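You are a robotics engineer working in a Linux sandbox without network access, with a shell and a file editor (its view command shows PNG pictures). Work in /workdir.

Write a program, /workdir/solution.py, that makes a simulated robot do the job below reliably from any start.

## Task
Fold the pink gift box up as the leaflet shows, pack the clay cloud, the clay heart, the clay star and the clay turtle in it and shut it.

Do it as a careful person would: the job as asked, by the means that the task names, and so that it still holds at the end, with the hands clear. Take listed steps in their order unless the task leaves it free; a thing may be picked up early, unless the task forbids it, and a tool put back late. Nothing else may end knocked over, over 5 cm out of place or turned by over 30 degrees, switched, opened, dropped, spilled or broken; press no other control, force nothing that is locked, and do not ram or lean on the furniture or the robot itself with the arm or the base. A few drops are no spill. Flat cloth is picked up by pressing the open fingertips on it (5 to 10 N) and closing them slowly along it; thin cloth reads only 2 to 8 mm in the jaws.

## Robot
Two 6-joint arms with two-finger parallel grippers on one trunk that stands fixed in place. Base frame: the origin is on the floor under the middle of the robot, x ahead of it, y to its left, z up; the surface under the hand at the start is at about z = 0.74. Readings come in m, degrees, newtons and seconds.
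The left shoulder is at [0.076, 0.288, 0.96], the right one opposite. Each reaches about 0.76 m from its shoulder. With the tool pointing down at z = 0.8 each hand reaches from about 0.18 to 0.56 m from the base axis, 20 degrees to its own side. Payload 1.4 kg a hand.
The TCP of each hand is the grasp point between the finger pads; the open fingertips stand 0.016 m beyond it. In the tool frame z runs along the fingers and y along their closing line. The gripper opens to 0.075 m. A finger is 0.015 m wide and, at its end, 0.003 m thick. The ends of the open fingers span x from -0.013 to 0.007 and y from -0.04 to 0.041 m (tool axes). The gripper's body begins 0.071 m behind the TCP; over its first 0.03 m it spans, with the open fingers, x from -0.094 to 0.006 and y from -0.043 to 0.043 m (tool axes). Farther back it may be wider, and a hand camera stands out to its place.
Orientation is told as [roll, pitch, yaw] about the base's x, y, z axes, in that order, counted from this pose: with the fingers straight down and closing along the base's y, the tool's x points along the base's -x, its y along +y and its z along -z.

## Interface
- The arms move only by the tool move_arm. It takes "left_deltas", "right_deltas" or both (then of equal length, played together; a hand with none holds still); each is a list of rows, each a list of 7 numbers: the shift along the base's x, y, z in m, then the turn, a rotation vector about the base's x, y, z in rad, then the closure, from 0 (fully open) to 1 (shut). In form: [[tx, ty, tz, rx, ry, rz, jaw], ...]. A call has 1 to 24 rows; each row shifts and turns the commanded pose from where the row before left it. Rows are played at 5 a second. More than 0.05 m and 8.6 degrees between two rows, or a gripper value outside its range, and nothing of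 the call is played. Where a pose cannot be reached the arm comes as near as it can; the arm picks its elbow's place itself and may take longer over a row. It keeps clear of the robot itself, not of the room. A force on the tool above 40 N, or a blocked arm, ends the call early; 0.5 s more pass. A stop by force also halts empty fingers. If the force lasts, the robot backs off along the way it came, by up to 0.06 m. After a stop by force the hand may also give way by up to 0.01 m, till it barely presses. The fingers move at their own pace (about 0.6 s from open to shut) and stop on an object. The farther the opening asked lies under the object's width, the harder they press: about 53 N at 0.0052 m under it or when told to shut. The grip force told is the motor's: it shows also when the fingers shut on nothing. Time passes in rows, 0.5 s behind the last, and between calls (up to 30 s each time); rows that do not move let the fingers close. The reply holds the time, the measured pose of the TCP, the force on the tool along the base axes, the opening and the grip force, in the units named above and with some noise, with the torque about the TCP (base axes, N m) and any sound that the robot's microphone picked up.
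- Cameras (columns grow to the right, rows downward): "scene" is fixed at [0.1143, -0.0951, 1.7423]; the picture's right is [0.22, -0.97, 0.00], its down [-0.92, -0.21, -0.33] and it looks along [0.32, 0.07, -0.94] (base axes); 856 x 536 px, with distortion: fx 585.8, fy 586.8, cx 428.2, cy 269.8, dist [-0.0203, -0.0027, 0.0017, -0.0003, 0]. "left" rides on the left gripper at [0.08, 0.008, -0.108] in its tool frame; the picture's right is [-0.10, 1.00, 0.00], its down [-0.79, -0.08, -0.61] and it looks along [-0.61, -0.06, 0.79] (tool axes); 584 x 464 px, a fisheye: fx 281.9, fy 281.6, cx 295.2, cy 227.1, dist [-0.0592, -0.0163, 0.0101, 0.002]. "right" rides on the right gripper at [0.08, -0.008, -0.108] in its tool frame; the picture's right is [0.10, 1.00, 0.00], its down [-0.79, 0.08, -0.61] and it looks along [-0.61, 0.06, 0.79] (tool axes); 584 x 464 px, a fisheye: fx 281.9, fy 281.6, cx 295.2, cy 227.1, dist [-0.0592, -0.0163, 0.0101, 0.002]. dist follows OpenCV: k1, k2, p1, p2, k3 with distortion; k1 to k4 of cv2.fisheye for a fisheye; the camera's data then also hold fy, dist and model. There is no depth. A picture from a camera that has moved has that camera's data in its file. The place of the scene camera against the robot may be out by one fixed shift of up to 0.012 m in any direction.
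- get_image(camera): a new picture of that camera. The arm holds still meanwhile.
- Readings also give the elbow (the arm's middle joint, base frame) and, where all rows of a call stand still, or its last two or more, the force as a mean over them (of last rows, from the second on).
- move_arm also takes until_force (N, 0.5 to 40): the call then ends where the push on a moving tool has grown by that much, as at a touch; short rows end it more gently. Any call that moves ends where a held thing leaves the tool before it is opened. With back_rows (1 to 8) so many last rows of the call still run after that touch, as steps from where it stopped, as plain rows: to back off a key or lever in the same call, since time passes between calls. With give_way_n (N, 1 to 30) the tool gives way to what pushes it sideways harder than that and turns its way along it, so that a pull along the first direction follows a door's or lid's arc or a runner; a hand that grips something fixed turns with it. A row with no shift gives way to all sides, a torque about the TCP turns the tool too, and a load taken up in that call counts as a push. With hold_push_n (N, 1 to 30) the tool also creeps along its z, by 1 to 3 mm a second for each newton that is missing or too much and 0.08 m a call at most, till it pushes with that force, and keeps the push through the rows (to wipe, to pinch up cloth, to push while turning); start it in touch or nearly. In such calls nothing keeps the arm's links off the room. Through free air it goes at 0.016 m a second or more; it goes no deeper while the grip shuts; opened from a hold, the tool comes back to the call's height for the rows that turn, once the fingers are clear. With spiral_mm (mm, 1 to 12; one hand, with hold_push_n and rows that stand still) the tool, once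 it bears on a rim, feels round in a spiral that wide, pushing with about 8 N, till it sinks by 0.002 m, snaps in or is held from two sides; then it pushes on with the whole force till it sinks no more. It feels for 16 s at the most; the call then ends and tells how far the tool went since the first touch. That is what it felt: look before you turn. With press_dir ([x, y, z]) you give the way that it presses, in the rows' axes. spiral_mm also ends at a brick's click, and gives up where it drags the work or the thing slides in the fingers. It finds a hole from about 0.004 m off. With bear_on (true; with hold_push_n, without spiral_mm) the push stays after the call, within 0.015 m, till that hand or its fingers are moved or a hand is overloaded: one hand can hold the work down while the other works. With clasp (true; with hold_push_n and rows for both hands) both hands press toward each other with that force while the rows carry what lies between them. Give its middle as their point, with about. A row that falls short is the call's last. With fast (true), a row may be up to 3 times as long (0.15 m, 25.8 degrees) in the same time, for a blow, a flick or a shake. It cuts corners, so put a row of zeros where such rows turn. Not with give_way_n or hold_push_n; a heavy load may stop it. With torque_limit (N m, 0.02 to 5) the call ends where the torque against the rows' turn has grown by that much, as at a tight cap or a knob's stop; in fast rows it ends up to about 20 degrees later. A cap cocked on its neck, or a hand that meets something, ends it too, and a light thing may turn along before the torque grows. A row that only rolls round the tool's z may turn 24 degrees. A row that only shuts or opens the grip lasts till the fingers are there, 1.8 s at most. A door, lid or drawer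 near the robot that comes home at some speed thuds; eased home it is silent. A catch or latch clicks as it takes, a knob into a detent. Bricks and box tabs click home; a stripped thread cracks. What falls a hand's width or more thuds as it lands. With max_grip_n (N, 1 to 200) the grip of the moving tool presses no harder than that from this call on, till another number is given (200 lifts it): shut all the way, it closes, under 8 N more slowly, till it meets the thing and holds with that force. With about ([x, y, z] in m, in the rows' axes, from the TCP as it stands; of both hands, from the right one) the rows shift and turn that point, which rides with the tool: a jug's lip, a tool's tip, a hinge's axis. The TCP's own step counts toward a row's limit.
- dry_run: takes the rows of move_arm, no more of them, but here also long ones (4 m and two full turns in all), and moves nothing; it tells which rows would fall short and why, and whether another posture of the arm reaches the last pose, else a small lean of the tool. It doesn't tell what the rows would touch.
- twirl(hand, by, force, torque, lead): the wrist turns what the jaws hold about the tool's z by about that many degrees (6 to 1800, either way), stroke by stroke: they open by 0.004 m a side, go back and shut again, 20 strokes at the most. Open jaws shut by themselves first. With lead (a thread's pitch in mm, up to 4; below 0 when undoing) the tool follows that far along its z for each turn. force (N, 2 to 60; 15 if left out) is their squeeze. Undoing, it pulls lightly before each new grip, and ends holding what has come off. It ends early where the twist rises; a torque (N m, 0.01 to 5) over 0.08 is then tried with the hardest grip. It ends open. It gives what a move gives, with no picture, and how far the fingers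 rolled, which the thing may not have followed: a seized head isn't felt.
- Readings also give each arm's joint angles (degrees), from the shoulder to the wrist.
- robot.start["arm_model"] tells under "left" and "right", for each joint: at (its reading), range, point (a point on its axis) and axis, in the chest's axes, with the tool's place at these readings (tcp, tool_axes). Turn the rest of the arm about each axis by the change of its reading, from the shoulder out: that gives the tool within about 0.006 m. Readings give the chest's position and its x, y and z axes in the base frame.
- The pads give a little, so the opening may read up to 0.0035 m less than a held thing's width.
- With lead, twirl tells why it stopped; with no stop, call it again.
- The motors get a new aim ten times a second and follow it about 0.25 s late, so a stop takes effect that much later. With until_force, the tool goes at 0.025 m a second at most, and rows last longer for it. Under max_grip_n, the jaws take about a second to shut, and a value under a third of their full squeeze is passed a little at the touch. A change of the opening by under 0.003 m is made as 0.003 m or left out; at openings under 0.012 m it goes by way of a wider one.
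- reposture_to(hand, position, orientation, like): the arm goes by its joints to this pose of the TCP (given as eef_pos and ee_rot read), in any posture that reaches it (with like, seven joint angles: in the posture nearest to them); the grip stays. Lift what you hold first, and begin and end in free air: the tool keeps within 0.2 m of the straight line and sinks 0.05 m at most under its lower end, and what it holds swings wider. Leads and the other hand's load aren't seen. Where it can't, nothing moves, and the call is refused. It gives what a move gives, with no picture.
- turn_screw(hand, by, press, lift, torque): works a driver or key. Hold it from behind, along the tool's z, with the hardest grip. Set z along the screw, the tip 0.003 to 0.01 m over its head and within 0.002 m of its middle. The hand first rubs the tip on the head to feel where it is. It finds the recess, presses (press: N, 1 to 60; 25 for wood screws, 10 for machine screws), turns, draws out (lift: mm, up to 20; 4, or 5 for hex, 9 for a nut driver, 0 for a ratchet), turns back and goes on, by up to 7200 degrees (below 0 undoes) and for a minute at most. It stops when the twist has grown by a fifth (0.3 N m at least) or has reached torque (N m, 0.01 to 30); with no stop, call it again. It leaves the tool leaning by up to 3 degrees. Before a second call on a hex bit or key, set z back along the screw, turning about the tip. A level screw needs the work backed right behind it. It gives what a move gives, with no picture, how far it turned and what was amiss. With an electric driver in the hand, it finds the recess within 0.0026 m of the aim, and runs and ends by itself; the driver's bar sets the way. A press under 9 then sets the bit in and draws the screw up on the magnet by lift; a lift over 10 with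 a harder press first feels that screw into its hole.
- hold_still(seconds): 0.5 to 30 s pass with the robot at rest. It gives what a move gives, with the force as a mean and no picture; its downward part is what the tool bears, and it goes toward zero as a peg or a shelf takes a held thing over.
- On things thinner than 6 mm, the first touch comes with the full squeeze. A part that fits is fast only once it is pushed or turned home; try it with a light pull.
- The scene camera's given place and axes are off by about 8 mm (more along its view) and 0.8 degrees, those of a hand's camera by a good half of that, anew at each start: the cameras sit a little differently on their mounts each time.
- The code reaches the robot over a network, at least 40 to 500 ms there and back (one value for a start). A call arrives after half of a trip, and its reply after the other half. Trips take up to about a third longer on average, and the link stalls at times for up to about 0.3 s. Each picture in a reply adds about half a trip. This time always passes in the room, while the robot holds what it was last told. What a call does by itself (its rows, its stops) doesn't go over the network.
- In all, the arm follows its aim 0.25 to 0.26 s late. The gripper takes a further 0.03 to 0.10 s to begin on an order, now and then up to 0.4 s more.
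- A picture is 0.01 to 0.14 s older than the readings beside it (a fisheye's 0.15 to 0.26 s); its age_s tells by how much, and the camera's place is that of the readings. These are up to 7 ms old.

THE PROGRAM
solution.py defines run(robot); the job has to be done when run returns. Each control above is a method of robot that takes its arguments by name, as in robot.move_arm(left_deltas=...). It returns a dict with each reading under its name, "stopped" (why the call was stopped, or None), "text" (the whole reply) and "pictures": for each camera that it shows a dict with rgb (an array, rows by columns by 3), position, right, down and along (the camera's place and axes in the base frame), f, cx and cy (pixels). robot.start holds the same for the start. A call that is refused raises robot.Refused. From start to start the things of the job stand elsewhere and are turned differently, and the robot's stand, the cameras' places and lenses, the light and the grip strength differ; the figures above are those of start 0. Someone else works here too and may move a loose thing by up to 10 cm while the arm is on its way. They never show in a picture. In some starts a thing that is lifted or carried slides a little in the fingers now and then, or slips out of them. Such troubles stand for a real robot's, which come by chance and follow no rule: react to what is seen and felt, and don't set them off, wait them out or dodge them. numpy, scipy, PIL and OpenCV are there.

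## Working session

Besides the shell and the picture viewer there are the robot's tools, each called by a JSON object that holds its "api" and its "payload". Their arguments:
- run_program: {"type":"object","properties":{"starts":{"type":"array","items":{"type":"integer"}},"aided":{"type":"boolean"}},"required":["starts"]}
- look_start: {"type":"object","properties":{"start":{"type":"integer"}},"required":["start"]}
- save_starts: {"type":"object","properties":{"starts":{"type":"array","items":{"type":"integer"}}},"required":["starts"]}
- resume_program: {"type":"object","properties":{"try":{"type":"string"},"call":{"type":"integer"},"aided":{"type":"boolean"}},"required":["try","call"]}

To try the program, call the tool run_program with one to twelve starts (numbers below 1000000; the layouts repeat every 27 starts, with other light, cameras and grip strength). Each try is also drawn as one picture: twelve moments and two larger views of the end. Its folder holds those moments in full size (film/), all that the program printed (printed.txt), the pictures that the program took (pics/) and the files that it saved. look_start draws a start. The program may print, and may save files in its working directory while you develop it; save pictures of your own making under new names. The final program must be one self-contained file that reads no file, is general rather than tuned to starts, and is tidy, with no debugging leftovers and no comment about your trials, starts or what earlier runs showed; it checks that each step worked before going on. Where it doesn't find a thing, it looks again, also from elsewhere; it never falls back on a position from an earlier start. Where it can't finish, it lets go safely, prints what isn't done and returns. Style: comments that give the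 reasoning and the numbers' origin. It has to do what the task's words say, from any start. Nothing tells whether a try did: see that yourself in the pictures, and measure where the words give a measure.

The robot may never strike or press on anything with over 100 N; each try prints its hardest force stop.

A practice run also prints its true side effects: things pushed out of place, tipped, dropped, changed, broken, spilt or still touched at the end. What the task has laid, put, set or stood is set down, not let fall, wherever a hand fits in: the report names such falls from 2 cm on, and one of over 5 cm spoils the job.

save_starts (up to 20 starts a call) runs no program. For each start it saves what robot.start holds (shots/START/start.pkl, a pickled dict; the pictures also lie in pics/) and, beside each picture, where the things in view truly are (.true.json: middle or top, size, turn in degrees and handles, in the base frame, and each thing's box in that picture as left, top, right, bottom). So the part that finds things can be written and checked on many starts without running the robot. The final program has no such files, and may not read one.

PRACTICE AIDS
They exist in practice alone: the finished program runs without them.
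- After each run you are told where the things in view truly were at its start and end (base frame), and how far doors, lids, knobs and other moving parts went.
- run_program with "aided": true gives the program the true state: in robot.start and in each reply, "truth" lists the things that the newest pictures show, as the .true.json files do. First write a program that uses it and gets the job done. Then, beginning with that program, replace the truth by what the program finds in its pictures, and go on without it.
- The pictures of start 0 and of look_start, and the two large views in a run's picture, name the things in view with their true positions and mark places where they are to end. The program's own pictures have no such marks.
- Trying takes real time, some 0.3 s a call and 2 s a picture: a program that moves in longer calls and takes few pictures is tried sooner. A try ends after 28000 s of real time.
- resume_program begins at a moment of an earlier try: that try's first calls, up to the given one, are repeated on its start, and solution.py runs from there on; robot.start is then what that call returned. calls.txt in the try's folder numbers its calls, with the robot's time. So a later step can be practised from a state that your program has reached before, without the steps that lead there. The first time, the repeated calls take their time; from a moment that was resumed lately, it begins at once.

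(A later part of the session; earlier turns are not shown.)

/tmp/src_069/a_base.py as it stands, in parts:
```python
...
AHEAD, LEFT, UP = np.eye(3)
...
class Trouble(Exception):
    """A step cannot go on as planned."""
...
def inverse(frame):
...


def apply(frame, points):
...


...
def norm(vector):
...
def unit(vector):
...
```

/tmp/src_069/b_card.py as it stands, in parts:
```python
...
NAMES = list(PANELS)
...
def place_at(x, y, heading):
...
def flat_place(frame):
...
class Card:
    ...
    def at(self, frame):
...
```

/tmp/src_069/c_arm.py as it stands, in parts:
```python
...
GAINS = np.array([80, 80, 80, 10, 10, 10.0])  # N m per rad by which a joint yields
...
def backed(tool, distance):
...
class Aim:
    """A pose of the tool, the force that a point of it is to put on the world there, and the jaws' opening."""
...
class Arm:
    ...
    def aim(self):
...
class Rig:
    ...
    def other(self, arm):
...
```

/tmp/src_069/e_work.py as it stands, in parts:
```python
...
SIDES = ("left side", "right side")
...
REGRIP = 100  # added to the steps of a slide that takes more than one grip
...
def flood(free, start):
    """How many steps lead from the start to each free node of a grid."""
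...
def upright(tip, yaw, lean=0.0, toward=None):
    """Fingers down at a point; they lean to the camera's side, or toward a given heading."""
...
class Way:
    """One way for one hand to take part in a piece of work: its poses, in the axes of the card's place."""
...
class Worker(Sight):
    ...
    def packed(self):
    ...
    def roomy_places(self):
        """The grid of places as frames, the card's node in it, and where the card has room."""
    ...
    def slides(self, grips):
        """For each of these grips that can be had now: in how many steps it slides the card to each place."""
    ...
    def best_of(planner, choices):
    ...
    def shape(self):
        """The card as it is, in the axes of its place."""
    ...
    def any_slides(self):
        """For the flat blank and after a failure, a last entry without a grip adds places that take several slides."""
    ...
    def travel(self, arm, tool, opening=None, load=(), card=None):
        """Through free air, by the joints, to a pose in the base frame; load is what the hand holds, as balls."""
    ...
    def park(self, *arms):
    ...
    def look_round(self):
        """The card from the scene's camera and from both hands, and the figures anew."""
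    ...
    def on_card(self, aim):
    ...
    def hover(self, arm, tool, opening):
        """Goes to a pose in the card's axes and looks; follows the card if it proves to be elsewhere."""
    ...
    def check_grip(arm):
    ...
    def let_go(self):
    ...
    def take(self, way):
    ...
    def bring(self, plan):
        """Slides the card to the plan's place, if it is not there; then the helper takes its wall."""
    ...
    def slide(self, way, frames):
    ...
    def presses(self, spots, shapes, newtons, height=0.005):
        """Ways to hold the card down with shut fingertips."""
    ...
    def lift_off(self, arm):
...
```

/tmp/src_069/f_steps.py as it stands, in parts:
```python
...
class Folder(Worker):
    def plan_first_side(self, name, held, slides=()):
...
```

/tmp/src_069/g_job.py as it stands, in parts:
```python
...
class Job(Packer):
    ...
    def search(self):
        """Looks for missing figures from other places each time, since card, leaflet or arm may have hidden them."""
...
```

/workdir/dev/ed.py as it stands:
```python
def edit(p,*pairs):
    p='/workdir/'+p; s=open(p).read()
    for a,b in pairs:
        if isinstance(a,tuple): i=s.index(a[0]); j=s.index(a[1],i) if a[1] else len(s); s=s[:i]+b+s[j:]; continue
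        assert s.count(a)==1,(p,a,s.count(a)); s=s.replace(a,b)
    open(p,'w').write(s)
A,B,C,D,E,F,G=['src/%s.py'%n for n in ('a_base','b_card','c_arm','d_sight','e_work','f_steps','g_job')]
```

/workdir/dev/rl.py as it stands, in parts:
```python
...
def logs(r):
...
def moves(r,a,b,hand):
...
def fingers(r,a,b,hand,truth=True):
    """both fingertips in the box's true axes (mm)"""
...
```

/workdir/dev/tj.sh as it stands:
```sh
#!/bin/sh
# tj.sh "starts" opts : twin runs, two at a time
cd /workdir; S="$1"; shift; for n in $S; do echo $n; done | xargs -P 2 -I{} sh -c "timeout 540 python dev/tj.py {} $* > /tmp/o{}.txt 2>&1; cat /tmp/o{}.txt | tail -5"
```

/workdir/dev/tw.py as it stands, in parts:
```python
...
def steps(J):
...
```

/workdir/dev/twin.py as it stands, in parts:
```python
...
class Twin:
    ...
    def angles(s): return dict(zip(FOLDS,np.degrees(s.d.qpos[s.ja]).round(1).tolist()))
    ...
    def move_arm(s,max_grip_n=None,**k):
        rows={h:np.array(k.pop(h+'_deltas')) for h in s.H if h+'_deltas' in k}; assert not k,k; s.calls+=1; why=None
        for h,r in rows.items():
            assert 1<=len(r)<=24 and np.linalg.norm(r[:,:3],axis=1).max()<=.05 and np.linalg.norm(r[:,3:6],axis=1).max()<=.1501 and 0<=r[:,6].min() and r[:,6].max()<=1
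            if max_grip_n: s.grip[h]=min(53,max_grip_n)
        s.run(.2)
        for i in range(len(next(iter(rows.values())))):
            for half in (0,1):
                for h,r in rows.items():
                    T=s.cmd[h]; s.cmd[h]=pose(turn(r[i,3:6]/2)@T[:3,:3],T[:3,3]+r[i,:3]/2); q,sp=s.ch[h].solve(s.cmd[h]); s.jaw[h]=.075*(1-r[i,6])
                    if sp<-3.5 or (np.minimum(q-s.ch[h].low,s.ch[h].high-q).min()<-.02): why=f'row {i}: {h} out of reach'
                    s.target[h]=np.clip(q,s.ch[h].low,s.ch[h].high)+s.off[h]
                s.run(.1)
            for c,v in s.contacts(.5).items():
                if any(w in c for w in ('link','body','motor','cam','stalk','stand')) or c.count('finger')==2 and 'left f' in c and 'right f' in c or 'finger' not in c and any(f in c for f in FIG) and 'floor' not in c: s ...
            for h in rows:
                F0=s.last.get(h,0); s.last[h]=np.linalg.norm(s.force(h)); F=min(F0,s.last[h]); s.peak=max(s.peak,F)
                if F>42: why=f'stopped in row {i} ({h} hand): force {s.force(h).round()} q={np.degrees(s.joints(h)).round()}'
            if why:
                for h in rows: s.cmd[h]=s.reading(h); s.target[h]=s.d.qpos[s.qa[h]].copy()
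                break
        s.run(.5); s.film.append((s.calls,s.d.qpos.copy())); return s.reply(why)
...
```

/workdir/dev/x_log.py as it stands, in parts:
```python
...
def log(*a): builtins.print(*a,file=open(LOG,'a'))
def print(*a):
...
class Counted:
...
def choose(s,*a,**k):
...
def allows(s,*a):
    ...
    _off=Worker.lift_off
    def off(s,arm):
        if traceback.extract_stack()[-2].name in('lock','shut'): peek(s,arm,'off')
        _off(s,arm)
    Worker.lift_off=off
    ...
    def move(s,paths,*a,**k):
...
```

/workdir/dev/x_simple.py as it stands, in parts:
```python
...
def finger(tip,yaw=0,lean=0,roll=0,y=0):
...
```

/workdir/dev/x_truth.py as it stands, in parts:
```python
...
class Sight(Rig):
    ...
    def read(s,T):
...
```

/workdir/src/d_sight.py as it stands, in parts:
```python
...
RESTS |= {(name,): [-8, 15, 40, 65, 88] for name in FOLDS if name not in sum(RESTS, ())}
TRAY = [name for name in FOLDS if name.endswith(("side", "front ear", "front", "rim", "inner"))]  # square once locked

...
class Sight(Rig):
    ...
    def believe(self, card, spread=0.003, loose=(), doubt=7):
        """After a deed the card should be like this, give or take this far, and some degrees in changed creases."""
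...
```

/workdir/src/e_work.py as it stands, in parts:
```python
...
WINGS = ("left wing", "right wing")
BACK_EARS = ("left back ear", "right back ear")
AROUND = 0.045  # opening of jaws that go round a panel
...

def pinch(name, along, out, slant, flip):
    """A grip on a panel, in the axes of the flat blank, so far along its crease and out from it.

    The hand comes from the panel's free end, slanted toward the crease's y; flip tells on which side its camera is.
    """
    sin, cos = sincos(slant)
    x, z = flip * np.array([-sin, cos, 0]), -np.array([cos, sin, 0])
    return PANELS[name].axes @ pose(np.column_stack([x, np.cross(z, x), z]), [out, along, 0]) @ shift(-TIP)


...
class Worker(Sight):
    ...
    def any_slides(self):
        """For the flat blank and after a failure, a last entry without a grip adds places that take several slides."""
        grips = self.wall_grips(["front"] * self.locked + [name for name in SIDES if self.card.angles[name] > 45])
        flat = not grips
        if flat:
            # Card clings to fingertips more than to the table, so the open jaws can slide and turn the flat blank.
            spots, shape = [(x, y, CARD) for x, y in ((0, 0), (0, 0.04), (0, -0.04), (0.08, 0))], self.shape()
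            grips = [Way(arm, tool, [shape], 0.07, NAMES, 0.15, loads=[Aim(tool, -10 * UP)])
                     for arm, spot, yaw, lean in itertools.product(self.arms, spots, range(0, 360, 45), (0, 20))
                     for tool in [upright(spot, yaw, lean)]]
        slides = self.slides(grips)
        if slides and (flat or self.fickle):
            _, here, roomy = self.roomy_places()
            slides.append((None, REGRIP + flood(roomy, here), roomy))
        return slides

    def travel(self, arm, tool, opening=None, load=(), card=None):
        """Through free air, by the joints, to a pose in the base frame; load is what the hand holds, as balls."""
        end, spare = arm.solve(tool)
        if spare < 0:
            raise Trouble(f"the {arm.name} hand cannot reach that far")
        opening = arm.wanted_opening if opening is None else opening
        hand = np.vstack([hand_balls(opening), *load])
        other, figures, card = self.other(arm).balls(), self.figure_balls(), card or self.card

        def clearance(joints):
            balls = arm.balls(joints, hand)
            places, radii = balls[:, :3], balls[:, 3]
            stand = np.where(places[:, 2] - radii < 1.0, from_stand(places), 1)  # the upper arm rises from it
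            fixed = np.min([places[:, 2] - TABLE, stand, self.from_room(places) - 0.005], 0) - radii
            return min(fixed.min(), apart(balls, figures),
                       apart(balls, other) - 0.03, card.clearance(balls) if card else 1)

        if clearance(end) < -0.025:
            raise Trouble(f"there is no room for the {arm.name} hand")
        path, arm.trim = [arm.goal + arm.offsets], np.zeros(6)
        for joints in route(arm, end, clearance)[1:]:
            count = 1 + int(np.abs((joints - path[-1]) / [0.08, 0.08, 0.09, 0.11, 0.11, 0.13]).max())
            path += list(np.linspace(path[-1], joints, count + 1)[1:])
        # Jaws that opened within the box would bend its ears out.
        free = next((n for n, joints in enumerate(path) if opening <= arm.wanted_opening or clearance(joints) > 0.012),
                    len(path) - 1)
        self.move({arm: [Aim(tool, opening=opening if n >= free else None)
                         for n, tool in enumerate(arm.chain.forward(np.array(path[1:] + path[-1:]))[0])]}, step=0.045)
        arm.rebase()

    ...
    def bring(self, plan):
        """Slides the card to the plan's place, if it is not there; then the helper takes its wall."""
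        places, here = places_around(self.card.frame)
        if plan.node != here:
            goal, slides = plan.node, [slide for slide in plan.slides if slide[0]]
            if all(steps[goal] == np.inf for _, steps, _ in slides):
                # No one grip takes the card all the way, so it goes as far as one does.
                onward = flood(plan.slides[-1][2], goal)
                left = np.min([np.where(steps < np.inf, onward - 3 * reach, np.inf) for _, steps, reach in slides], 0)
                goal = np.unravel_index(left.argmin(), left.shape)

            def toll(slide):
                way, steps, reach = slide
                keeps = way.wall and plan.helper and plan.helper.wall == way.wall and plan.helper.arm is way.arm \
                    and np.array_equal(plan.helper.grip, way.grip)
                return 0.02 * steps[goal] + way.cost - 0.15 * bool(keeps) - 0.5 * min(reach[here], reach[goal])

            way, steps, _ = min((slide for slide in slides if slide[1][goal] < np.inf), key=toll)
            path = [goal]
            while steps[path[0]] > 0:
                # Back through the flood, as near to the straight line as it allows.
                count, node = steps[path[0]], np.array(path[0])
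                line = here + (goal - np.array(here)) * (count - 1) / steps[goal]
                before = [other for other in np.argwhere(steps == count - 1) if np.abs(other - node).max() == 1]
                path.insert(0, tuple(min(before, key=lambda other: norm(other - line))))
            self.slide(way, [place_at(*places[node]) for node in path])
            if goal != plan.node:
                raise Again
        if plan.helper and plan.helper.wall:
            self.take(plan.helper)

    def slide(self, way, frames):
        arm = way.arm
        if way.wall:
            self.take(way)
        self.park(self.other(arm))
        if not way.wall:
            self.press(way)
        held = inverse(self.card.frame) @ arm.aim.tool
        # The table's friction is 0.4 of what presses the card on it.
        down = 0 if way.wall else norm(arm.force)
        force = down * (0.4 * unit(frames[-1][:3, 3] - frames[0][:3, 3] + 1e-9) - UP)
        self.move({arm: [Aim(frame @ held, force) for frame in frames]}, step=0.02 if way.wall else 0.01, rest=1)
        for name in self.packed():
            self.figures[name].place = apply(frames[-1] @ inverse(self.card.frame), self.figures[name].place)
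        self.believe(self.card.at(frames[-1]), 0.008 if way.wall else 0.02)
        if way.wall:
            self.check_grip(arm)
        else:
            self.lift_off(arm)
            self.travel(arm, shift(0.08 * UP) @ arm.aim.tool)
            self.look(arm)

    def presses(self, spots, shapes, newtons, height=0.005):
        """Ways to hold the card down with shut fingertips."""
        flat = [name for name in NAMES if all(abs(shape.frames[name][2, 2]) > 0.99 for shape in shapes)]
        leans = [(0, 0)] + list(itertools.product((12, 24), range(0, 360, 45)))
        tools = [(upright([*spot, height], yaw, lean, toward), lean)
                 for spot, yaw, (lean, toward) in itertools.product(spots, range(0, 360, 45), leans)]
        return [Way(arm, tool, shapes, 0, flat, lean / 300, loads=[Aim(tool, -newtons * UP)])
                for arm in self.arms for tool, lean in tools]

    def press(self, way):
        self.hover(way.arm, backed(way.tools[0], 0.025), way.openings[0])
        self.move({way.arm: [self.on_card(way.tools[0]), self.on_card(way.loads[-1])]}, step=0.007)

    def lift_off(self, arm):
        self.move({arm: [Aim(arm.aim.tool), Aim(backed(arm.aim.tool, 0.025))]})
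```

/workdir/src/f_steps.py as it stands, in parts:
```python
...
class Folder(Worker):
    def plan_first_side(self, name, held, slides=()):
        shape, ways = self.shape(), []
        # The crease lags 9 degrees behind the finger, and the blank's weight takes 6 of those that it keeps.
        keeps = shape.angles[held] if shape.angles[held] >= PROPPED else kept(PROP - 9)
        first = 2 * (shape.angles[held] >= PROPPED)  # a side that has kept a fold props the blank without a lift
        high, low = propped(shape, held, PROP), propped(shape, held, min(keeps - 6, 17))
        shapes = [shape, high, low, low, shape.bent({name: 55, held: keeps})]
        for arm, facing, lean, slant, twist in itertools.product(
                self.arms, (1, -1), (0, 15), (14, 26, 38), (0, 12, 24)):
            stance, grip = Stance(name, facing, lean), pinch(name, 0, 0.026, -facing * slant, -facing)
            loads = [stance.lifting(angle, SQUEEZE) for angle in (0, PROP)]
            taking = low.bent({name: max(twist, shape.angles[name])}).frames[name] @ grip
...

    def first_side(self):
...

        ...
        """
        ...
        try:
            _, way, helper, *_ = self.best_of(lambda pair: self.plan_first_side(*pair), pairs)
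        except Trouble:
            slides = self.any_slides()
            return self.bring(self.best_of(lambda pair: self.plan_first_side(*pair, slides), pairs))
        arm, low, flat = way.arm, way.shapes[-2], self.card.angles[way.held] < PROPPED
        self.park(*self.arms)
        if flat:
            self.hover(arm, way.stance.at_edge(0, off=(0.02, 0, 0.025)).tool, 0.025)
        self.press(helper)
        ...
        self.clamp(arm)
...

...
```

```bash
cd /workdir; python3 - <<'EOF'
exec(open('/workdir/dev/rl.py').read())
r='069_start84'
fingers(r,169,174,'left'); 
L=logs(r)
for e in L['looks']:
    if 165<e['n']<335 and 'place' in e['truth'] and e['cam']=='left': print(e['n'],e['truth']['place'],end='; ')
print(GAINS)
EOF
```

```text
169 press (0, -36, 3) (0, 35, 3) aim (1, -36, 3) (1, 34, 3) F [  0.   0. -10.] [  0.6   2.3 -10.9] op 70.1 g 0.1
170 slide (-57, -38, 8) (1, -75, 3) aim (-70, -34, 3) (-1, -22, 3) F [ -3.2  -2.4 -10. ] [  0.1  -6.9 -10.9] op 69.7 g 0.0
171 slide (-75, -87, 5) (-6, -79, 1) aim (-70, -34, 3) (-1, -22, 3) F [ -3.2  -2.4 -10. ] [ -1.2   6.7 -16.6] op 70.2 g 0.0
172 lift_off (-65, -44, 23) (4, -32, 23) aim (-68, -43, 26) (1, -30, 26) F [0. 0. 0.] [-1.4 -2.7  0.1] op 70.1 g 0.1
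173 travel (-66, -43, 104) (3, -31, 104) aim (-68, -43, 106) (1, -30, 106) F [0. 0. 0.] [0.2 0.3 1.4] op 70.1 g 0.1
174 wait (-66, -43, 104) (3, -31, 104) aim (-68, -43, 106) (1, -30, 106) F [0. 0. 0.] [0.1 0.5 1.5] op 70.1 g 0.0
168 [   0.42   -0.06 -100.  ]; 175 [  0.39  -0.06 -96.  ]; 182 [  0.39  -0.06 -96.  ]; 192 [  0.39  -0.06 -96.  ]; 199 [  0.45  -0.09 -95.  ]; 206 [  0.45  -0.09 -95.  ]; 216 [  0.45  -0.09 -95.  ]; 223 [  0.41  -0.05 -85.  ]; 230 [  0.41  -0.05 -85.  ]; 240 [  0.41  -0.05 -85.  ]; 247 [  0.39  -0.06 -81.  ]; 254 [  0.39  -0.06 -81.  ]; 264 [  0.39  -0.06 -81.  ]; 271 [  0.43  -0.06 -82.  ]; 278 [  0.43  -0.06 -82.  ]; 288 [  0.43  -0.06 -82.  ]; 295 [  0.4   -0.06 -76.  ]; 302 [  0.4   -0.06 -76.  ]; 312 [  0.4   -0.06 -76.  ]; 319 [  0.41  -0.06 -75.  ]; 326 [  0.41  -0.06 -75.  ]; [80. 80. 80. 10. 10. 10.]
```

```bash
cd /workdir; python3 - <<'EOF'
exec(open('/workdir/dev/rl.py').read())
for d in sorted(glob.glob('runs/06[5-9]_start*')):
    try: L=logs(d.split('/')[1])
    except Exception: continue
    M=L['moves']
    for i,m in enumerate(M):
        if m['by'][-2:]==['slide','press'] or m['by'][-1]=='press' and 'slide' in m['by']:
            j=i+1
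            while M[j]['by'][-1]=='slide': j+=1
            a=[e for e in L['looks'] if e['n']<m['n'] and 'place' in e['truth']][-1]['truth']['place']; b=[e for e in L['looks'] if e['n']>M[j]['n'] and 'place' in e['truth']][0]['truth']['place']
            print(d[5:],m['n'],'from',a.round(3).tolist(),'plan',((flat_place(M[j]['card'][0])-a)*[1e3,1e3,1]).round().tolist(),'got',((b-a)*[1e3,1e3,1]).round().tolist())
EOF
```

```text
065_start14 187 from [0.259, 0.096, -46.0] plan [119.0, -130.0, 23.0] got [92.0, -107.0, 2.0]
065_start17 197 from [0.312, -0.111, -16.0] plan [100.0, -16.0, 11.0] got [71.0, -17.0, 1.0]
065_start24 174 from [0.448, -0.052, -38.0] plan [-38.0, 28.0, 11.0] got [-27.0, 13.0, 3.0]
065_start25 196 from [0.325, -0.071, 9.0] plan [38.0, 24.0, -29.0] got [31.0, 15.0, -3.0]
066_start28 175 from [0.33, -0.034, -16.0] plan [82.0, -97.0, 21.0] got [64.0, -90.0, 10.0]
066_start29 275 from [0.333, -0.064, -10.0] plan [58.0, -69.0, 7.0] got [50.0, -50.0, 5.0]
066_start31 153 from [0.295, 0.073, -12.0] plan [105.0, -214.0, 1.0] got [89.0, -191.0, 7.0]
066_start41 257 from [0.316, 0.035, -50.0] plan [60.0, -46.0, 23.0] got [62.0, -55.0, 6.0]
066_start41 311 from [0.373, -0.016, -41.0] plan [67.0, -64.0, 33.0] got [59.0, -68.0, 11.0]
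066_start51 187 from [0.448, -0.052, -38.0] plan [-37.0, 29.0, 11.0] got [-25.0, 13.0, 2.0]
066_start52 207 from [0.33, -0.073, 9.0] plan [38.0, 24.0, -9.0] got [29.0, 14.0, 0.0]
066_start52 217 from [0.359, -0.059, 9.0] plan [-3.0, 5.0, -9.0] got [1.0, 1.0, -1.0]
066_start52 227 from [0.36, -0.058, 8.0] plan [-4.0, 24.0, -19.0] got [-1.0, 11.0, -2.0]
067_start58 166 from [0.296, 0.076, -12.0] plan [147.0, -156.0, 21.0] got [106.0, -130.0, 11.0]
067_start65 202 from [0.319, -0.079, 10.0] plan [34.0, 36.0, -21.0] got [18.0, 36.0, -6.0]
067_start77 200 from [0.339, -0.07, -11.0] plan [29.0, -55.0, 20.0] got [30.0, -46.0, 12.0]
067_start80 227 from [0.333, -0.164, 6.0] plan [40.0, 9.0, -8.0] got [26.0, 0.0, -2.0]
069_start105 188 from [0.448, -0.05, -38.0] plan [-36.0, 28.0, 11.0] got [-26.0, 14.0, 3.0]
069_start106 197 from [0.332, -0.073, 8.0] plan [-2.0, 5.0, 1.0] got [0.0, 0.0, 0.0]
069_start106 217 from [0.332, -0.073, 8.0] plan [18.0, 5.0, -8.0] got [17.0, 0.0, -2.0]
069_start106 227 from [0.349, -0.073, 6.0] plan [-24.0, 4.0, -29.0] got [-12.0, -1.0, -2.0]
069_start106 237 from [0.337, -0.074, 4.0] plan [19.0, -14.0, -28.0] got [20.0, -12.0, -2.0]
069_start84 169 from [0.424, -0.057, -100.0] plan [-21.0, 40.0, 100.0] got [-32.0, -2.0, 4.0]
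069_start84 193 from [0.392, -0.059, -96.0] plan [61.0, -2.0, 110.0] got [60.0, -28.0, 1.0]
069_start84 217 from [0.452, -0.087, -95.0] plan [-59.0, 58.0, 100.0] got [-42.0, 41.0, 10.0]
069_start84 241 from [0.41, -0.046, -85.0] plan [-19.0, 18.0, 90.0] got [-25.0, -10.0, 4.0]
069_start84 265 from [0.385, -0.056, -81.0] plan [61.0, 18.0, 90.0] got [50.0, -4.0, -1.0]
069_start84 289 from [0.435, -0.06, -82.0] plan [-18.0, 18.0, 90.0] got [-38.0, -4.0, 6.0]
069_start84 313 from [0.397, -0.064, -76.0] plan [21.0, 37.0, 80.0] got [18.0, 8.0, 1.0]
069_start85 145 from [0.296, 0.068, -10.0] plan [125.0, -175.0, 11.0] got [93.0, -152.0, 8.0]
069_start98 213 from [0.31, -0.113, -16.0] plan [41.0, -56.0, 20.0] got [31.0, -46.0, 8.0]
069_start98 223 from [0.341, -0.159, -8.0] plan [63.0, -15.0, 11.0] got [41.0, -19.0, 3.0]
```

```bash
cd /workdir; python3 - <<'EOF'
exec(open('/workdir/dev/rl.py').read())
for r,n in (('069_start85',145),('067_start58',166),('069_start98',223),('065_start17',197)):
    M=[m for m in logs(r)['moves'] if m['n']==n][0]; hand=max(('left','right'),key=lambda h:norm(M['aim'][h][1])); print(r,hand); moves(r,n,n+2,hand)
EOF
sed -n 39p dev/twin.py | grep -o 'friction="[^"]*"'; grep -o "cmu=[^,)]*" dev/twin.py
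```

```text
069_start85 left
145 slide/press tip [300.  76.   4.] off [-1.  3.  1.] z [-0.05 -0.33 -0.94] q [ 41.  28. 126.  18.  71. -58.] F [  0.   0. -10.] [0.5, 0.7, 15.1] op 70.9 g 0.1
146 bring/slide tip [364.  -7.   4.] off [-57. 100.   1.] z [-0.02 -0.3  -0.95] q [ 44.  44.  95.  30.  74. -49.] F [  2.  -3. -10.] [-1.0, 5.5, 12.1] op 70.9 g 1.1
147 bring/slide tip [421. -95.   4.] off [-0. 12.  1.] z [ 0.   -0.3  -0.96] q [ 47.  68.  48.  52.  76. -40.] F [  2.  -3. -10.] [-4.1, 7.8, 11.3] op 70.9 g 0.1
067_start58 left
166 slide/press tip [300.  83.   4.] off [-2.  2.  1.] z [-0.07 -0.33 -0.94] q [ 39.  27. 127.  18.  70. -61.] F [  0.   0. -10.] [0.3, 1.1, 11.2] op 69.0 g 0.1
167 bring/slide tip [365.  13.   4.] off [-78.  93.   1.] z [-0.   -0.3  -0.95] q [ 42.  42. 100.  28.  74. -47.] F [  3.  -3. -10.] [-4.3, 6.7, 10.7] op 69.0 g 0.1
168 bring/slide tip [441. -72.   4.] off [-2.  8.  1.] z [ 0.05 -0.31 -0.95] q [ 44.  65.  55.  47.  76. -36.] F [  3.  -3. -10.] [-8.1, 7.7, 12.2] op 69.0 g 0.1
069_start98 left
223 slide/press tip [ 345. -111.    1.] off [-3.  3. -1.] z [ 0.2  -0.26 -0.94] q [55. 54. 77. 29. 88.  5.] F [  0.   0. -10.] [-1.5, 1.6, 8.4] op 70.6 g 0.1
224 bring/slide tip [ 394. -130.    2.] off [-7.  4. -1.] z [ 0.23 -0.21 -0.95] q [52. 67. 52. 43. 90. 11.] F [  4.  -1. -10.] [-6.9, 5.2, 10.1] op 70.6 g 0.1
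225 slide/lift_off tip [ 390. -129.   21.] off [-5. -1. -5.] z [ 0.23 -0.23 -0.94] q [52. 63. 55. 43. 90. 11.] F [0. 0. 0.] [5.6, -6.3, 0.4] op 70.6 g 0.1
065_start17 left
197 slide/press tip [ 309. -105.    2.] off [-3.  2. -1.] z [ 0.16 -0.3  -0.94] q [58. 49. 87. 24. 86. -1.] F [  0.   0. -10.] [1.8, -1.9, 12.7] op 68.9 g 0.2
198 bring/slide tip [ 407. -123.    2.] off [-5.  4. -1.] z [ 0.21 -0.25 -0.95] q [50. 67. 51. 42. 88.  2.] F [  4.  -1. -10.] [-7.5, 4.4, 9.7] op 68.9 g 0.1
199 slide/lift_off tip [ 401. -121.   20.] off [-6. -0. -7.] z [ 0.21 -0.26 -0.94] q [50. 63. 56. 42. 87.  2.] F [0. 0. 0.] [5.5, -5.5, -0.6] op 68.9 g 0.1
friction="{fmu} .004 .001"
cmu=.65
```

```bash
cd /workdir; python3 - <<'EOF'
import glob,re
for d in sorted(glob.glob('runs/06[79]_start*')):
    t=open(d+'/log.txt').read(); out=[]
    for blk in re.split(r'\nSTEP ',t)[1:]:
        head=blk.split('\n')[0]
        if 'first side' in head or re.search('raising the (left|right) side',head):
            P=re.findall(r'plan (\w+ side)? *(\w+) \[ *(\S+) +(\S+) +(\S+) *\] score (\S+)',blk)
            tr=re.search(r'Trouble[^:]*: (.*)',blk); at=re.search(r'at \d+ (.*)',blk)
            tr=tr and ('40N' if '40 N' in tr[1] else 'blocked' if 'blocked' in tr[1] else tr[1][:18])+':'+'/'.join(re.findall(r"'(\w+)', (\d+)",at[1])[-3][:2] if len(re.findall(r"'(\w+)'",at[1]))>2 else '')
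            out.append(('F' if 'first' in head else 'S')+'('+' '.join(p[5]+'@%.0f'%float(p[4]) for p in P)+(' '+tr if tr else '')+')')
    if 'start84' not in d: print(d[5:].replace('_start',':'),*out)
EOF
```

```text
067:57
067:58 F(0.49@-10 40N:) F(0.75@9) F(0.91@0 0.78@0) S(0.88@10 0.65@-19)
067:59 F(0.92@-13 -0.01@-13 0.92@-13) S(1.00@-13 0.84@17)
067:63 F(0.62@-1 0.90@-1 0.93@8) S(0.94@-2 0.87@-21)
067:65 F(0.91@7 the blank slips of:) F(0.89@-11) F(0.49@3 0.78@-27) S(0.91@-17 0.89@3)
067:67 F(0.20@-13 40N:) F(0.05@-13 0.55@-13) S(0.92@-3 0.89@7)
067:70 F(0.60@-4 0.71@-4 0.89@6) S(1.00@6 0.85@-24)
067:73 F(0.87@-2 0.31@-2 the blank slips of:) F(0.06@-3 0.84@17) S(0.94@7 0.88@-34)
067:74 F(0.92@-20 0.94@-20) S(0.94@-10 0.89@10)
067:76 F(0.30@-28 0.86@-8) S(1.00@-8 0.85@-38)
067:77 F(0.84@-10 the blank slips of:) F(0.87@9) F(0.94@2 0.89@2) S(0.08@-19)
067:80 F(0.78@7 40N:) F(0.83@-2) F(0.30@6 0.40@-34) S(0.90@-14 0.92@-3)
069:102 F(0.92@5 1.00@5) S(0.94@-5 0.66@-24)
069:105 F(0.84@-27 0.81@-7) F(0.50@-34 1.00@-34) S(0.93@-24 0.82@6)
069:106 F(0.86@9 the blank slips of:) F(0.87@-0 40N:) F(0.82@-0) F(0.77@-23) F(0.81@-24) F(0.40@4 0.78@-26) S(0.89@-16 0.90@-4)
069:111
069:123 F(0.92@10 0.94@9) S(1.00@9 0.88@-29)
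069:85 F(0.33@-10 40N:) F(0.70@1) F(0.89@-1 0.87@-1) S(0.86@19 0.35@-30 blocked:loosely/650) S(0.34@-42 blocked:loosely/650) S(0.35@-42 blocked:loosely/650) S(0.45@-43 blocked:loosely/650)
069:86 F(0.92@-13 -0.04@-13 0.92@-13) S(1.00@-13 0.87@17)
069:90 F(0.60@-2 0.90@-2 0.93@8) S(0.94@-2 0.90@-22)
069:96 F(0.92@10 0.94@11) S(1.00@11 0.88@-19) S(0.51@139)
069:98 F(0.42@-16 the blank slips of:) F(0.82@4) F(0.79@3) F(0.86@-5 0.89@-5) S(1.00@-5 0.86@-45)
069:99 F(0.25@1 0.48@1 0.90@1) S(0.94@-9 0.20@-40)
```

```bash
cd /workdir; cat > /tmp/e1.py <<'EOF'
exec(open('/workdir/dev/ed.py').read())
edit(E,
("""def pinch(name, along""","""def flooded_path(steps, start, goal):
    \"\"\"The nodes from start to goal: back through the flood, as near to the straight line as it allows.\"\"\"
    path = [goal]
    while path[0] != start:
        count, node = steps[path[0]], np.array(path[0])
        line = start + (goal - np.array(start)) * (count - 1 - steps[start]) / (steps[goal] - steps[start])
        before = [other for other in np.argwhere(steps == count - 1) if np.abs(other - node).max() == 1]
        path.insert(0, tuple(min(before, key=lambda other: norm(other - line))))
    return path


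def pinch(name, along"""),
(("""        flat = not grips
""","""    def travel("""),"""        slides = self.slides(grips)
        if not grips or slides and self.fickle:
            _, here, roomy = self.roomy_places()
            slides.append((None, REGRIP + flood(roomy, here), roomy))
        return slides

"""),
("""            goal, slides = plan.node, [slide for slide in plan.slides if slide[0]]
""","""            goal, slides = plan.node, [slide for slide in plan.slides if slide[0]]
            if not slides:
                self.shove([place_at(*places[node]) for node in flooded_path(plan.slides[0][1], here, goal)])
                raise Again
"""),
("""                keeps = way.wall and plan.helper and plan.helper.wall""","""                keeps = plan.helper and plan.helper.wall"""),
(("""            path = [goal]
            while steps[path[0]] > 0:""","""            if goal != plan.node:"""),"""            self.slide(way, [place_at(*places[node]) for node in flooded_path(steps, here, goal)])
"""),
(("""    def slide(self, way, frames):""","""    def presses("""),'''    def slide(self, way, frames):
        arm = way.arm
        self.take(way)
        self.park(self.other(arm))
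        held = inverse(self.card.frame) @ arm.aim.tool
        self.move({arm: [Aim(frame @ held) for frame in frames]}, step=0.02, rest=1)
        for name in self.packed():
            self.figures[name].place = apply(frames[-1] @ inverse(self.card.frame), self.figures[name].place)
        self.believe(self.card.at(frames[-1]), 0.008)
        self.check_grip(arm)

    def plan_shove(self, frames):
        """A spot of the flat blank for each hand; small panels turn most easily under a finger."""
        shapes = [self.shape().at(inverse(self.card.frame) @ frame) for frame in frames]
        spots = [(-0.165, 0.045), (0, 0.05), (0.18, 0.04), (0.21, 0.092)]
        if max(self.card.angles[name] for name in SIDES) < 8:
            spots += [(-0.108, 0.1), (0, 0.105), (0.108, 0.1)]
        ways = {arm: [] for arm in self.arms}
        for arm, (x, y), s, yaw, lean in itertools.product(self.arms, spots, (1, -1), range(0, 360, 60), (0, 15, 30)):
            tips = apply(np.array(frames), np.array([x, s * y, 0.004]))
            toward = np.degrees(np.arctan2(*(arm.chain.foot - tips).T[1::-1]))
            tools = inverse(self.card.frame) @ upright(tips, toward + yaw, lean, toward)
            cost = lean / 200 + 0.3 * (y < 0.06) - 3 * arm.side * tips[:, 1].mean()
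            ways[arm].append(Way(arm, tools, shapes, 0, NAMES, cost))
        return self.choose(ways[self.left], ways[self.right])

    def shove(self, frames):
        """Card clings to fingertips more than to the table. Both hands press on the blank, as one could not turn it."""
        for count in sorted({len(frames), *np.linspace(2, len(frames), 4).astype(int)}, reverse=True):
            with contextlib.suppress(Trouble):
                frames = frames[:count]
                _, *ways, _, _, _ = self.plan_shove(frames)
                break
        else:
            raise Trouble("no way to slide the blank")
        self.let_go()
        self.park(*self.arms)
        for way in ways:
            self.hover(way.arm, backed(way.tools[0], 0.025), 0)
        paths = {}
        for way in ways:
            # The table's friction is half of what presses the card on it.
            pulls = 0.5 * unit(np.diff(way.tools[:, :3, 3], axis=0) + 1e-9)
            paths[way.arm] = [self.on_card(Aim(tool, 8 * (pull - UP))) for tool, pull in zip(way.tools, [0, *pulls])]
        self.move({way.arm: [self.on_card(way.tools[0]), paths[way.arm][0]] for way in ways}, step=0.007)
        self.move(paths, step=0.008, rest=1)
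        self.lift_off(*self.arms)
        self.believe(self.card.at(frames[-1]), 0.02)
        self.look_round()

'''),
("""    def lift_off(self, arm):
        self.move({arm: [Aim(arm.aim.tool), Aim(backed(arm.aim.tool, 0.025))]})""","""    def lift_off(self, *arms):
        self.move({arm: [Aim(arm.aim.tool), Aim(backed(arm.aim.tool, 0.025))] for arm in arms})"""))
edit(F,("    def plan_first_side(self, name, held, slides=()):","    def plan_first_side(self, name, held, slides):"),
(("""        try:
            _, way, helper, *_ = self.best_of(""","""        arm, low, flat = way.arm"""),"""        slides = self.any_slides()
        plan = self.best_of(lambda pair: self.plan_first_side(*pair, slides), pairs)
        self.bring(plan)
        way, helper = plan.way, plan.helper
"""))
EOF
python3 /tmp/e1.py; grep -n "def believe" -A22 src/d_sight.py; grep -n "def unit" -A3 src/a_base.py; grep -n "def apply" -A3 src/a_base.py; sed -i 's/    def off(s,arm):/    def off(s,arm,*more):/; s/        _off(s,arm)$/        _off(s,arm,*more)/' dev/x_log.py; dev/kin.sh "3 25 4 17" v=1 stop=ears
```

```text
347:    def believe(self, card, spread=0.003, loose=(), doubt=7):
348-        """After a deed the card should be like this, give or take this far, and some degrees in changed creases."""
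349-        self.state[PLACE] = flat_place(card.frame) * [1, 1, np.pi / 180]
350-        self.covariance[PLACE, PLACE] += np.diag([1, 1, 60]) * spread ** 2
351-        for index, name in enumerate(FOLDS, CREASES.start):
352-            if self.locked and name in TRAY:
353-                play = 2 if name in ("rim", "inner") else 0.5
354-                self.state, self.covariance = self.reset([index], np.pi / 2, np.radians(play))
355-            elif name in loose or abs(card.angles[name] - self.card.angles[name]) > 0.5:
356-                self.state, self.covariance = self.reset([index], np.radians(card.angles[name]), np.radians(doubt))
357-            elif max(card.angles.values()) > 10:
358-                # The lid's own weight and the least touch shift where the back wall rests.
359-                self.covariance[index, index] += np.radians(2.5 if name == "back" else 0.7) ** 2
360-        self.card = self.card_of(self.state, flat=True)
361-
362-    def picture(self, arm, picture=None):
363-        name = arm.name if arm else "scene"
364-        if picture is None:
365-            if arm:
366-                self.wait(0.5)  # a hand's picture is a quarter of a second old
367-            picture = self.robot.get_image(camera=name)["pictures"][name]
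368-        return Picture(picture, arm, np.vstack([other.balls() for other in self.arms if other is not arm]))
369-
87:def unit(vector):
88-    return np.asarray(vector, float) / norm(vector)[..., None]
89-
90-
62:def apply(frame, points):
63-    if np.ndim(points) == 1:
64-        return frame[..., :3, :3] @ points + frame[..., :3, 3]
65-    return points @ np.swapaxes(frame[..., :3, :3], -1, -2) + frame[..., None, :3, 3]
3 ok 17s robot 320s <t r0.29 l40 ro29 b22> putuas pustas <h r0.53 l52 ro-0 b8> puheas puheas rafisi:1.35@0.42,-0.04,0 rafisi:0.93@0.42,-0.06,10 ralesi:0.84@0.38,0.02,-10
25 ok 19s robot 347s puheas puclas <s r0.56 l32 ro-0 b22> pustas pustas putuas putuas rafisi:1.63@0.42,-0.10,-12 rafisi:0.92@0.42,-0.14,-2 ralesi:0.84@0.40,-0.06,-32
4 ok 21s robot 254s putuas pustas pustas rafisi:1.45@0.40,-0.04,18 rafisi:1.00@0.40,-0.04,18 ralesi:0.82@0.38,-0.08,-42
17 ok 21s robot 322s puclas puheas pustas pustas putuas putuas rafisi:1.59@0.39,-0.17,-6 rafisi:1.00@0.39,-0.17,-6 ralesi:0.13@0.35,-0.11,-46
```

```bash
cd /workdir; cat > /tmp/e1.py <<'EOF'
exec(open('/workdir/dev/ed.py').read())
edit(E,("""            raise Trouble("no way to slide the blank")
        self.let_go()
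""","""            raise Trouble("no way to slide the blank")
"""))
EOF
python3 /tmp/e1.py; dev/tj.sh "3 25" "stop=side t=600" >/dev/null 2>&1 & sleep 1; kill %1 2>/dev/null; pkill -f dev/tj.py; dev/tj.sh "3 25" stop=ears t=520; for n in 3 25; do sed -n '/first side/,$p' /tmp/tw$n/log.txt | grep -v "figs" | cut -c1-150 | head -24; done
```

```text
WARNING: Nan, Inf or huge value in QACC at DOF 56. The simulation is unstable. Time = 72.1960.

STEP 156 t=161 raising the first side
   plan left side left [ 0.39 -0.01  0.59] score 0.28 (None, 0.08) 2.7s
   plan right side right [ 0.41 -0.03  0.59] score 0.55 (None, 0.08) 3.2s
   plan  left [  0.41  -0.05 -99.41] score 1.34 (None, np.float64(-0.44)) 2.1s
   look 163 l ok 116/1 [0 0 0] 
   look 167 r ok 104/3 [-1  0 -1] 
   look 175 s ok 214/0 [0 0 0] 
   look 183 rls ok 602/3 [0 0 0] 
  state [  0.451  -0.003 -30.093] 
STEP 183 t=217 raising the first side
   plan left side left [ 0.39 -0.   -0.09] score 0.56 (None, 0.08) 4.0s
   plan right side right [ 0.41 -0.02 -0.09] score 0.66 (None, 0.08) 4.1s
   plan  left [  0.45  -0.   -30.09] score 1.67 (None, np.float64(-0.34)) 0.7s
   look 189 l ok 120/1 [0 0 0] 
   look 192 r ok 169/0 [0 0 0] 
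   look 198 s ok 214/0 [0 1 0] 
   look 206 rls ok 588/2 [0 1 0] 
  state [  0.414  -0.029 -10.358] 
STEP 206 t=255 raising the first side
   plan left side left [  0.39  -0.01 -10.36] score 0.62 (None, 0.08) 2.9s
   plan right side right [ 0.41 -0.03 -0.36] score 0.71 (None, 0.08) 3.4s
   plan  left [  0.41  -0.03 -10.36] score 1.64 (None, np.float64(-0.4)) 0.4s
   look 213 l ok 135/1 [0 1 0] 
   look 216 r ok 146/0 [0 1 0] 
STEP 140 t=235 raising the first side
   plan left side left [  0.38  -0.06 -31.99] score 0.61 (None, 0.08) 3.5s
   plan right side right [  0.42  -0.1  -11.99] score 0.65 (None, 0.08) 4.3s
   plan  left [ 0.34 -0.08  8.01] score 1.63 (None, np.float64(-0.58)) 1.3s
   look 148 l ok 146/0 [0 1 0] 
   look 151 r ok 91/0 [0 1 0] 
   look 157 s ok 193/2 [-1  1  0] 
   look 165 rls ok 564/2 [-1  0  0] 
  state [ 0.407 -0.096 -5.558] 
STEP 165 t=284 raising the first side
   plan left side left [  0.39  -0.04 -25.56] score 0.65 (None, 0.08) 3.8s
   plan right side right [ 0.41 -0.1  -5.56] score 0.86 (None, 0.08) 1.7s
   look 170 r ok 121/0 [-1  1  0] 
   look 173 l ok 120/0 [-1  1  0] 
   plan  right [ 0.41 -0.14 -5.53] score 0.92 None 0.0s
  state [ 0.407 -0.135 -5.528] ls=24 rs=90 rfe=-10 rbe=-10
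STEP 201 t=376 raising the left side
   plan left side left [ 0.41 -0.14 -5.53] score 1.00 ('right side', 0) 0.4s
   look 206 l ok 112/4 [ 8  0 -1] tilt 5 rfe=-0-9 rbe=-0-8
   plan  left [  0.4   -0.08 -45.84] score 0.24 None 0.0s
  state [  0.395  -0.078 -45.844] ls=90 lfe=-10 lbe=-10 rs=88 rfe=-10 rbe=-9
STEP 220 t=419 folding 4 ears
DEV STOP before folding 4 ears
   at 220 [('work', 374), ('next_step', 37), ('next2', 176), ('next_step', 138)]
```

```bash
cd /workdir; for n in 96 102; do echo == $n; sed -n '/folding 4 ears/,/raising the front/p' runs/069_start$n/log.txt | grep -vE "look [0-9]+ s |^   at|plan .*ear.*score -|rebase" | sed 's/stopped in row/row/; s/the held thing left the tool.*/LEFT/; s/ back ear/BE/; s/ front ear/FE/' | awk '/plan/{last=$0; n++; if ($0 ~ /score/) {split($0,a,"score "); s=a[2]+0; if (best==""||s>bs){best=$0;bs=s}}; next} {if(best!=""){print best; best=""}; print}' | cut -c1-135 | head -62; done
```

```text
== 96
STEP 217 t=458 folding 4 ears
   plan rightFE left [   0.4     0.02 -119.48] score 0.63 ('left side', 0.15) 14.1s
   look 229 r ok 110/4 [ 2 -3  0] lbe=-2-6 ls=84+7 rbe=-4-5
   look 235 l ok 77/1 [2 2 1] lbe=-3-5 rbe=-4-5
   look 249 l ok 169/0 [2 4 1] 
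  state [   0.406    0.027 -119.915] back=3 ls=92 lbe=-6 rs=84 rfe=82 rbe=-5
STEP 249 t=535 folding 3 ears
   plan leftFE right [  0.45   0.03 150.08] score 0.64 ('right side', 0.15) 13.1s
   look 261 l ok 96/9 [-3  7  0] ls=84+7
   look 267 r ok 76/3 [0 6 0] 
   look 279 r ok 186/1 [4 3 1] 
  state [  0.447   0.024 149.509] back=5 ls=84 lfe=84 rs=84 rfe=84 rbe=-5
STEP 279 t=609 folding 2 ears
   plan leftBE right [  0.45   0.02 139.51] score 0.76 ('right side', 0) 9.4s
   look 288 r ok 75/4 [3 8 0] 
   !! 292 {'stopped': 'row 8 (right hand): LEFT
Trouble in folding 2 ears: row 8 (right hand): LEFT
   look 312 rls ok 500/55 x11 [4 4 1] ls=72+12
  state [  0.448   0.021 137.734] back=7 ls=84 lfe=81 rs=84 rfe=83 rbe=-5
STEP 312 t=677 folding 2 ears
   plan leftBE right [  0.49   0.02 137.73] score 0.48 ('right side', 0.15) 6.6s
   look 317 l ok 92/7 [4 4 1] ls=72+12
   look 325 r ok 67/4 x2 [ 2  7 -1] 
   !! 330 {'stopped': 'row 10 (right hand): LEFT
Trouble in folding 2 ears: row 10 (right hand): LEFT
   look 350 rls ok 548/3 x11 [4 4 0] 
  state [  0.48    0.022 134.397] back=7 ls=71 lfe=82 rs=83 rfe=83 rbe=-5
STEP 350 t=752 folding 2 ears
   plan leftBE right [  0.46   0.06 144.4 ] score 0.74 ('right side', 0.15) 4.0s
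   look 355 l ok 100/2 [4 4 0] 
   look 363 r ok 85/2 [3 8 0] 
   !! 367 {'stopped': 'row 5 (right hand): LEFT
Trouble in folding 2 ears: row 5 (right hand): LEFT
   look 387 rls ok 547/2 x11 [4 4 0] 
  state [  0.458   0.06  141.859] back=7 ls=68 lfe=81 rs=83 rfe=83 rbe=-6
STEP 387 t=823 folding 2 ears
   plan leftBE right [  0.46   0.06 141.86] score 0.47 ('right side', 0.15) 4.7s
   look 392 l ok 97/3 [3 4 0] 
   look 399 r ok 108/1 [2 3 0] 
   !! 402 {'stopped': 'row 20 (right hand): LEFT
Trouble in folding 2 ears: row 20 (right hand): LEFT
   look 422 rls ok 556/1 x11 [4 4 1] 
  state [  0.457   0.052 138.509] back=7 ls=67 lfe=81 rs=82 rfe=83 rbe=-5
STEP 422 t=892 raising the left side
   look 425 l ok 98/5 [3 4 1] 
   plan  left [  0.46   0.05 138.68] score 0.51 None 0.1s
  state [  0.456   0.052 138.675] back=7 ls=90 lfe=81 lbe=-10 rs=82 rfe=83 rbe=-5
STEP 432 t=927 folding 2 ears
   plan leftBE left [ 0.36 -0.07 58.68] score 0.23 ('right side', 0.15) 8.3s
   look 443 r ok 106/14 x2 [1 6 0] lfe=67+16
   look 449 l ok 81/0 [3 4 0] lfe=67+16
   look 460 l ok 208/0 [5 4 1] lfe=67+16
  state [ 0.368 -0.075 57.598] back=4 ls=83 lfe=84 lbe=89 rs=82 rfe=80 rbe=-5
STEP 460 t=989 folding 1 ears
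   plan rightBE right [  0.35  -0.01 -22.4 ] score 0.66 ('left side', 0.15) 11.1s
   look 468 r ok 115/9 [4 5 0] lfe=67+16
   look 478 l ok 140/6 [4 3 1] lfe=67+16
   look 484 r ok 119/1 [3 5 0] lfe=67+16
   look 496 r ok 221/7 [4 4 0] lfe=67+16
  state [  0.35   -0.017 -22.31 ] back=3 ls=84 lfe=84 lbe=90 rs=82 rfe=81 rbe=90
STEP 496 t=1062 raising the front
== 102
STEP 200 t=409 folding 4 ears
   plan rightBE right [  0.38  -0.04 -34.38] score 0.61 ('left side', 0.15) 10.4s
   look 210 l ok 129/2 x2 [-5 -8 -3] 
   look 217 r ok 119/2 [-6 -8 -2] 
   !! 221 {'stopped': 'row 13 (right hand): LEFT
Trouble in folding 4 ears: row 13 (right hand): LEFT
   look 241 rls fair 541/99 x105 [ -3 -10  -2] rs=60+26
  state [  0.385  -0.035 -34.166] back=3 ls=90 lfe=-31 lbe=-26 rs=85 rfe=-3 rbe=-4
STEP 241 t=488 folding 4 ears
   plan rightBE right [  0.38  -0.04 -34.17] score 0.67 ('left side', 0.15) 4.6s
   look 248 l ok 119/10 [ -3 -10  -2] rs=60+26
   look 254 r fair 101/30 x5 [ -3 -10  -2] rs=60+26
   look 265 r ok 228/0 [ -2 -12  -2] 
  state [  0.385  -0.037 -34.864] back=4 ls=90 lfe=-31 lbe=-27 rs=79 rbe=92
STEP 265 t=567 folding 3 ears
   plan rightFE right [  0.45  -0.1  -54.86] score 0.79 ('left side', 0) 6.9s
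   look 275 r ok 46/1 [ -4 -14  -2] 
   look 286 r ok 182/4 [ -4 -10  -2] 
  state [  0.446  -0.09  -54.45 ] back=3 ls=91 lfe=-31 lbe=-27 rs=77 rfe=83 rbe=91
STEP 286 t=615 folding 2 ears
   plan leftFE right [  0.45  -0.09 155.55] score 0.54 ('right side', 0.15) 5.7s
   look 295 r ok 127/2 [  0 -13  -2] 
   look 306 l ok 127/6 [ -6 -13  -2] 
   look 312 r ok 76/0 [ -6 -13  -2] 
   look 324 r ok 182/0 [ -4 -15  -2] 
  state [  0.448  -0.097 155.569] back=4 ls=90 lfe=84 lbe=-27 rs=77 rfe=83 rbe=90
STEP 324 t=695 folding 1 ears
   plan leftBE right [  0.43  -0.14 115.57] score 0.61 ('right side', 0) 7.1s
   look 332 r ok 75/0 [-5 -9 -2] 
   !! 336 {'stopped': 'row 16 (right hand): LEFT
Trouble in folding 1 ears: row 16 (right hand): LEFT
   look 356 rls ok 501/67 x6 [ -7 -12  -3] ls=74+17
  state [  0.422  -0.133 113.449] back=6 ls=90 lfe=82 lbe=-14 rs=76 rfe=83 rbe=89
STEP 356 t=757 folding 1 ears
   plan leftBE right [  0.42  -0.11 123.45] score 0.47 ('right side', 0.15) 4.7s
   look 360 l ok 122/0 x2 [ -9 -10  -2] 
   look 369 l ok 109/6 [ -2 -12  -1] 
   look 378 r ok 93/0 [ -5 -12  -3] 
   !! 382 {'stopped': 'row 16 (right hand): LEFT
Trouble in folding 1 ears: row 16 (right hand): LEFT
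   look 402 rls ok 566/1 x6 [ -6 -13  -2] 
  state [  0.421  -0.121 119.996] back=6 ls=74 lfe=80 lbe=-12 rs=76 rfe=81 rbe=87
STEP 402 t=842 folding 1 ears
   plan leftBE left [ 0.32 -0.2  20.  ] score 0.38 ('right side', 0.15) 4.1s
   look 406 l ok 96/6 [ -6 -13  -2] 
  state [ 0.301 -0.161 79.996] back=7 ls=74 lfe=80 lbe=-12 rs=76 rfe=81 rbe=87
STEP 409 t=858 folding 1 ears
   plan leftBE left [ 0.38 -0.2  20.  ] score 0.57 ('right side', 0.15) 2.5s
   look 417 r ok 153/3 [-11  -9  -2] 
   look 424 l ok 113/0 [ -8 -14  -2] 
   look 437 l ok 223/3 [ -4 -12  -3] 
  state [ 0.387 -0.201 20.484] ls=74 lfe=80 lbe=89 rs=76 rfe=80 rbe=87
STEP 437 t=917 raising the front
```

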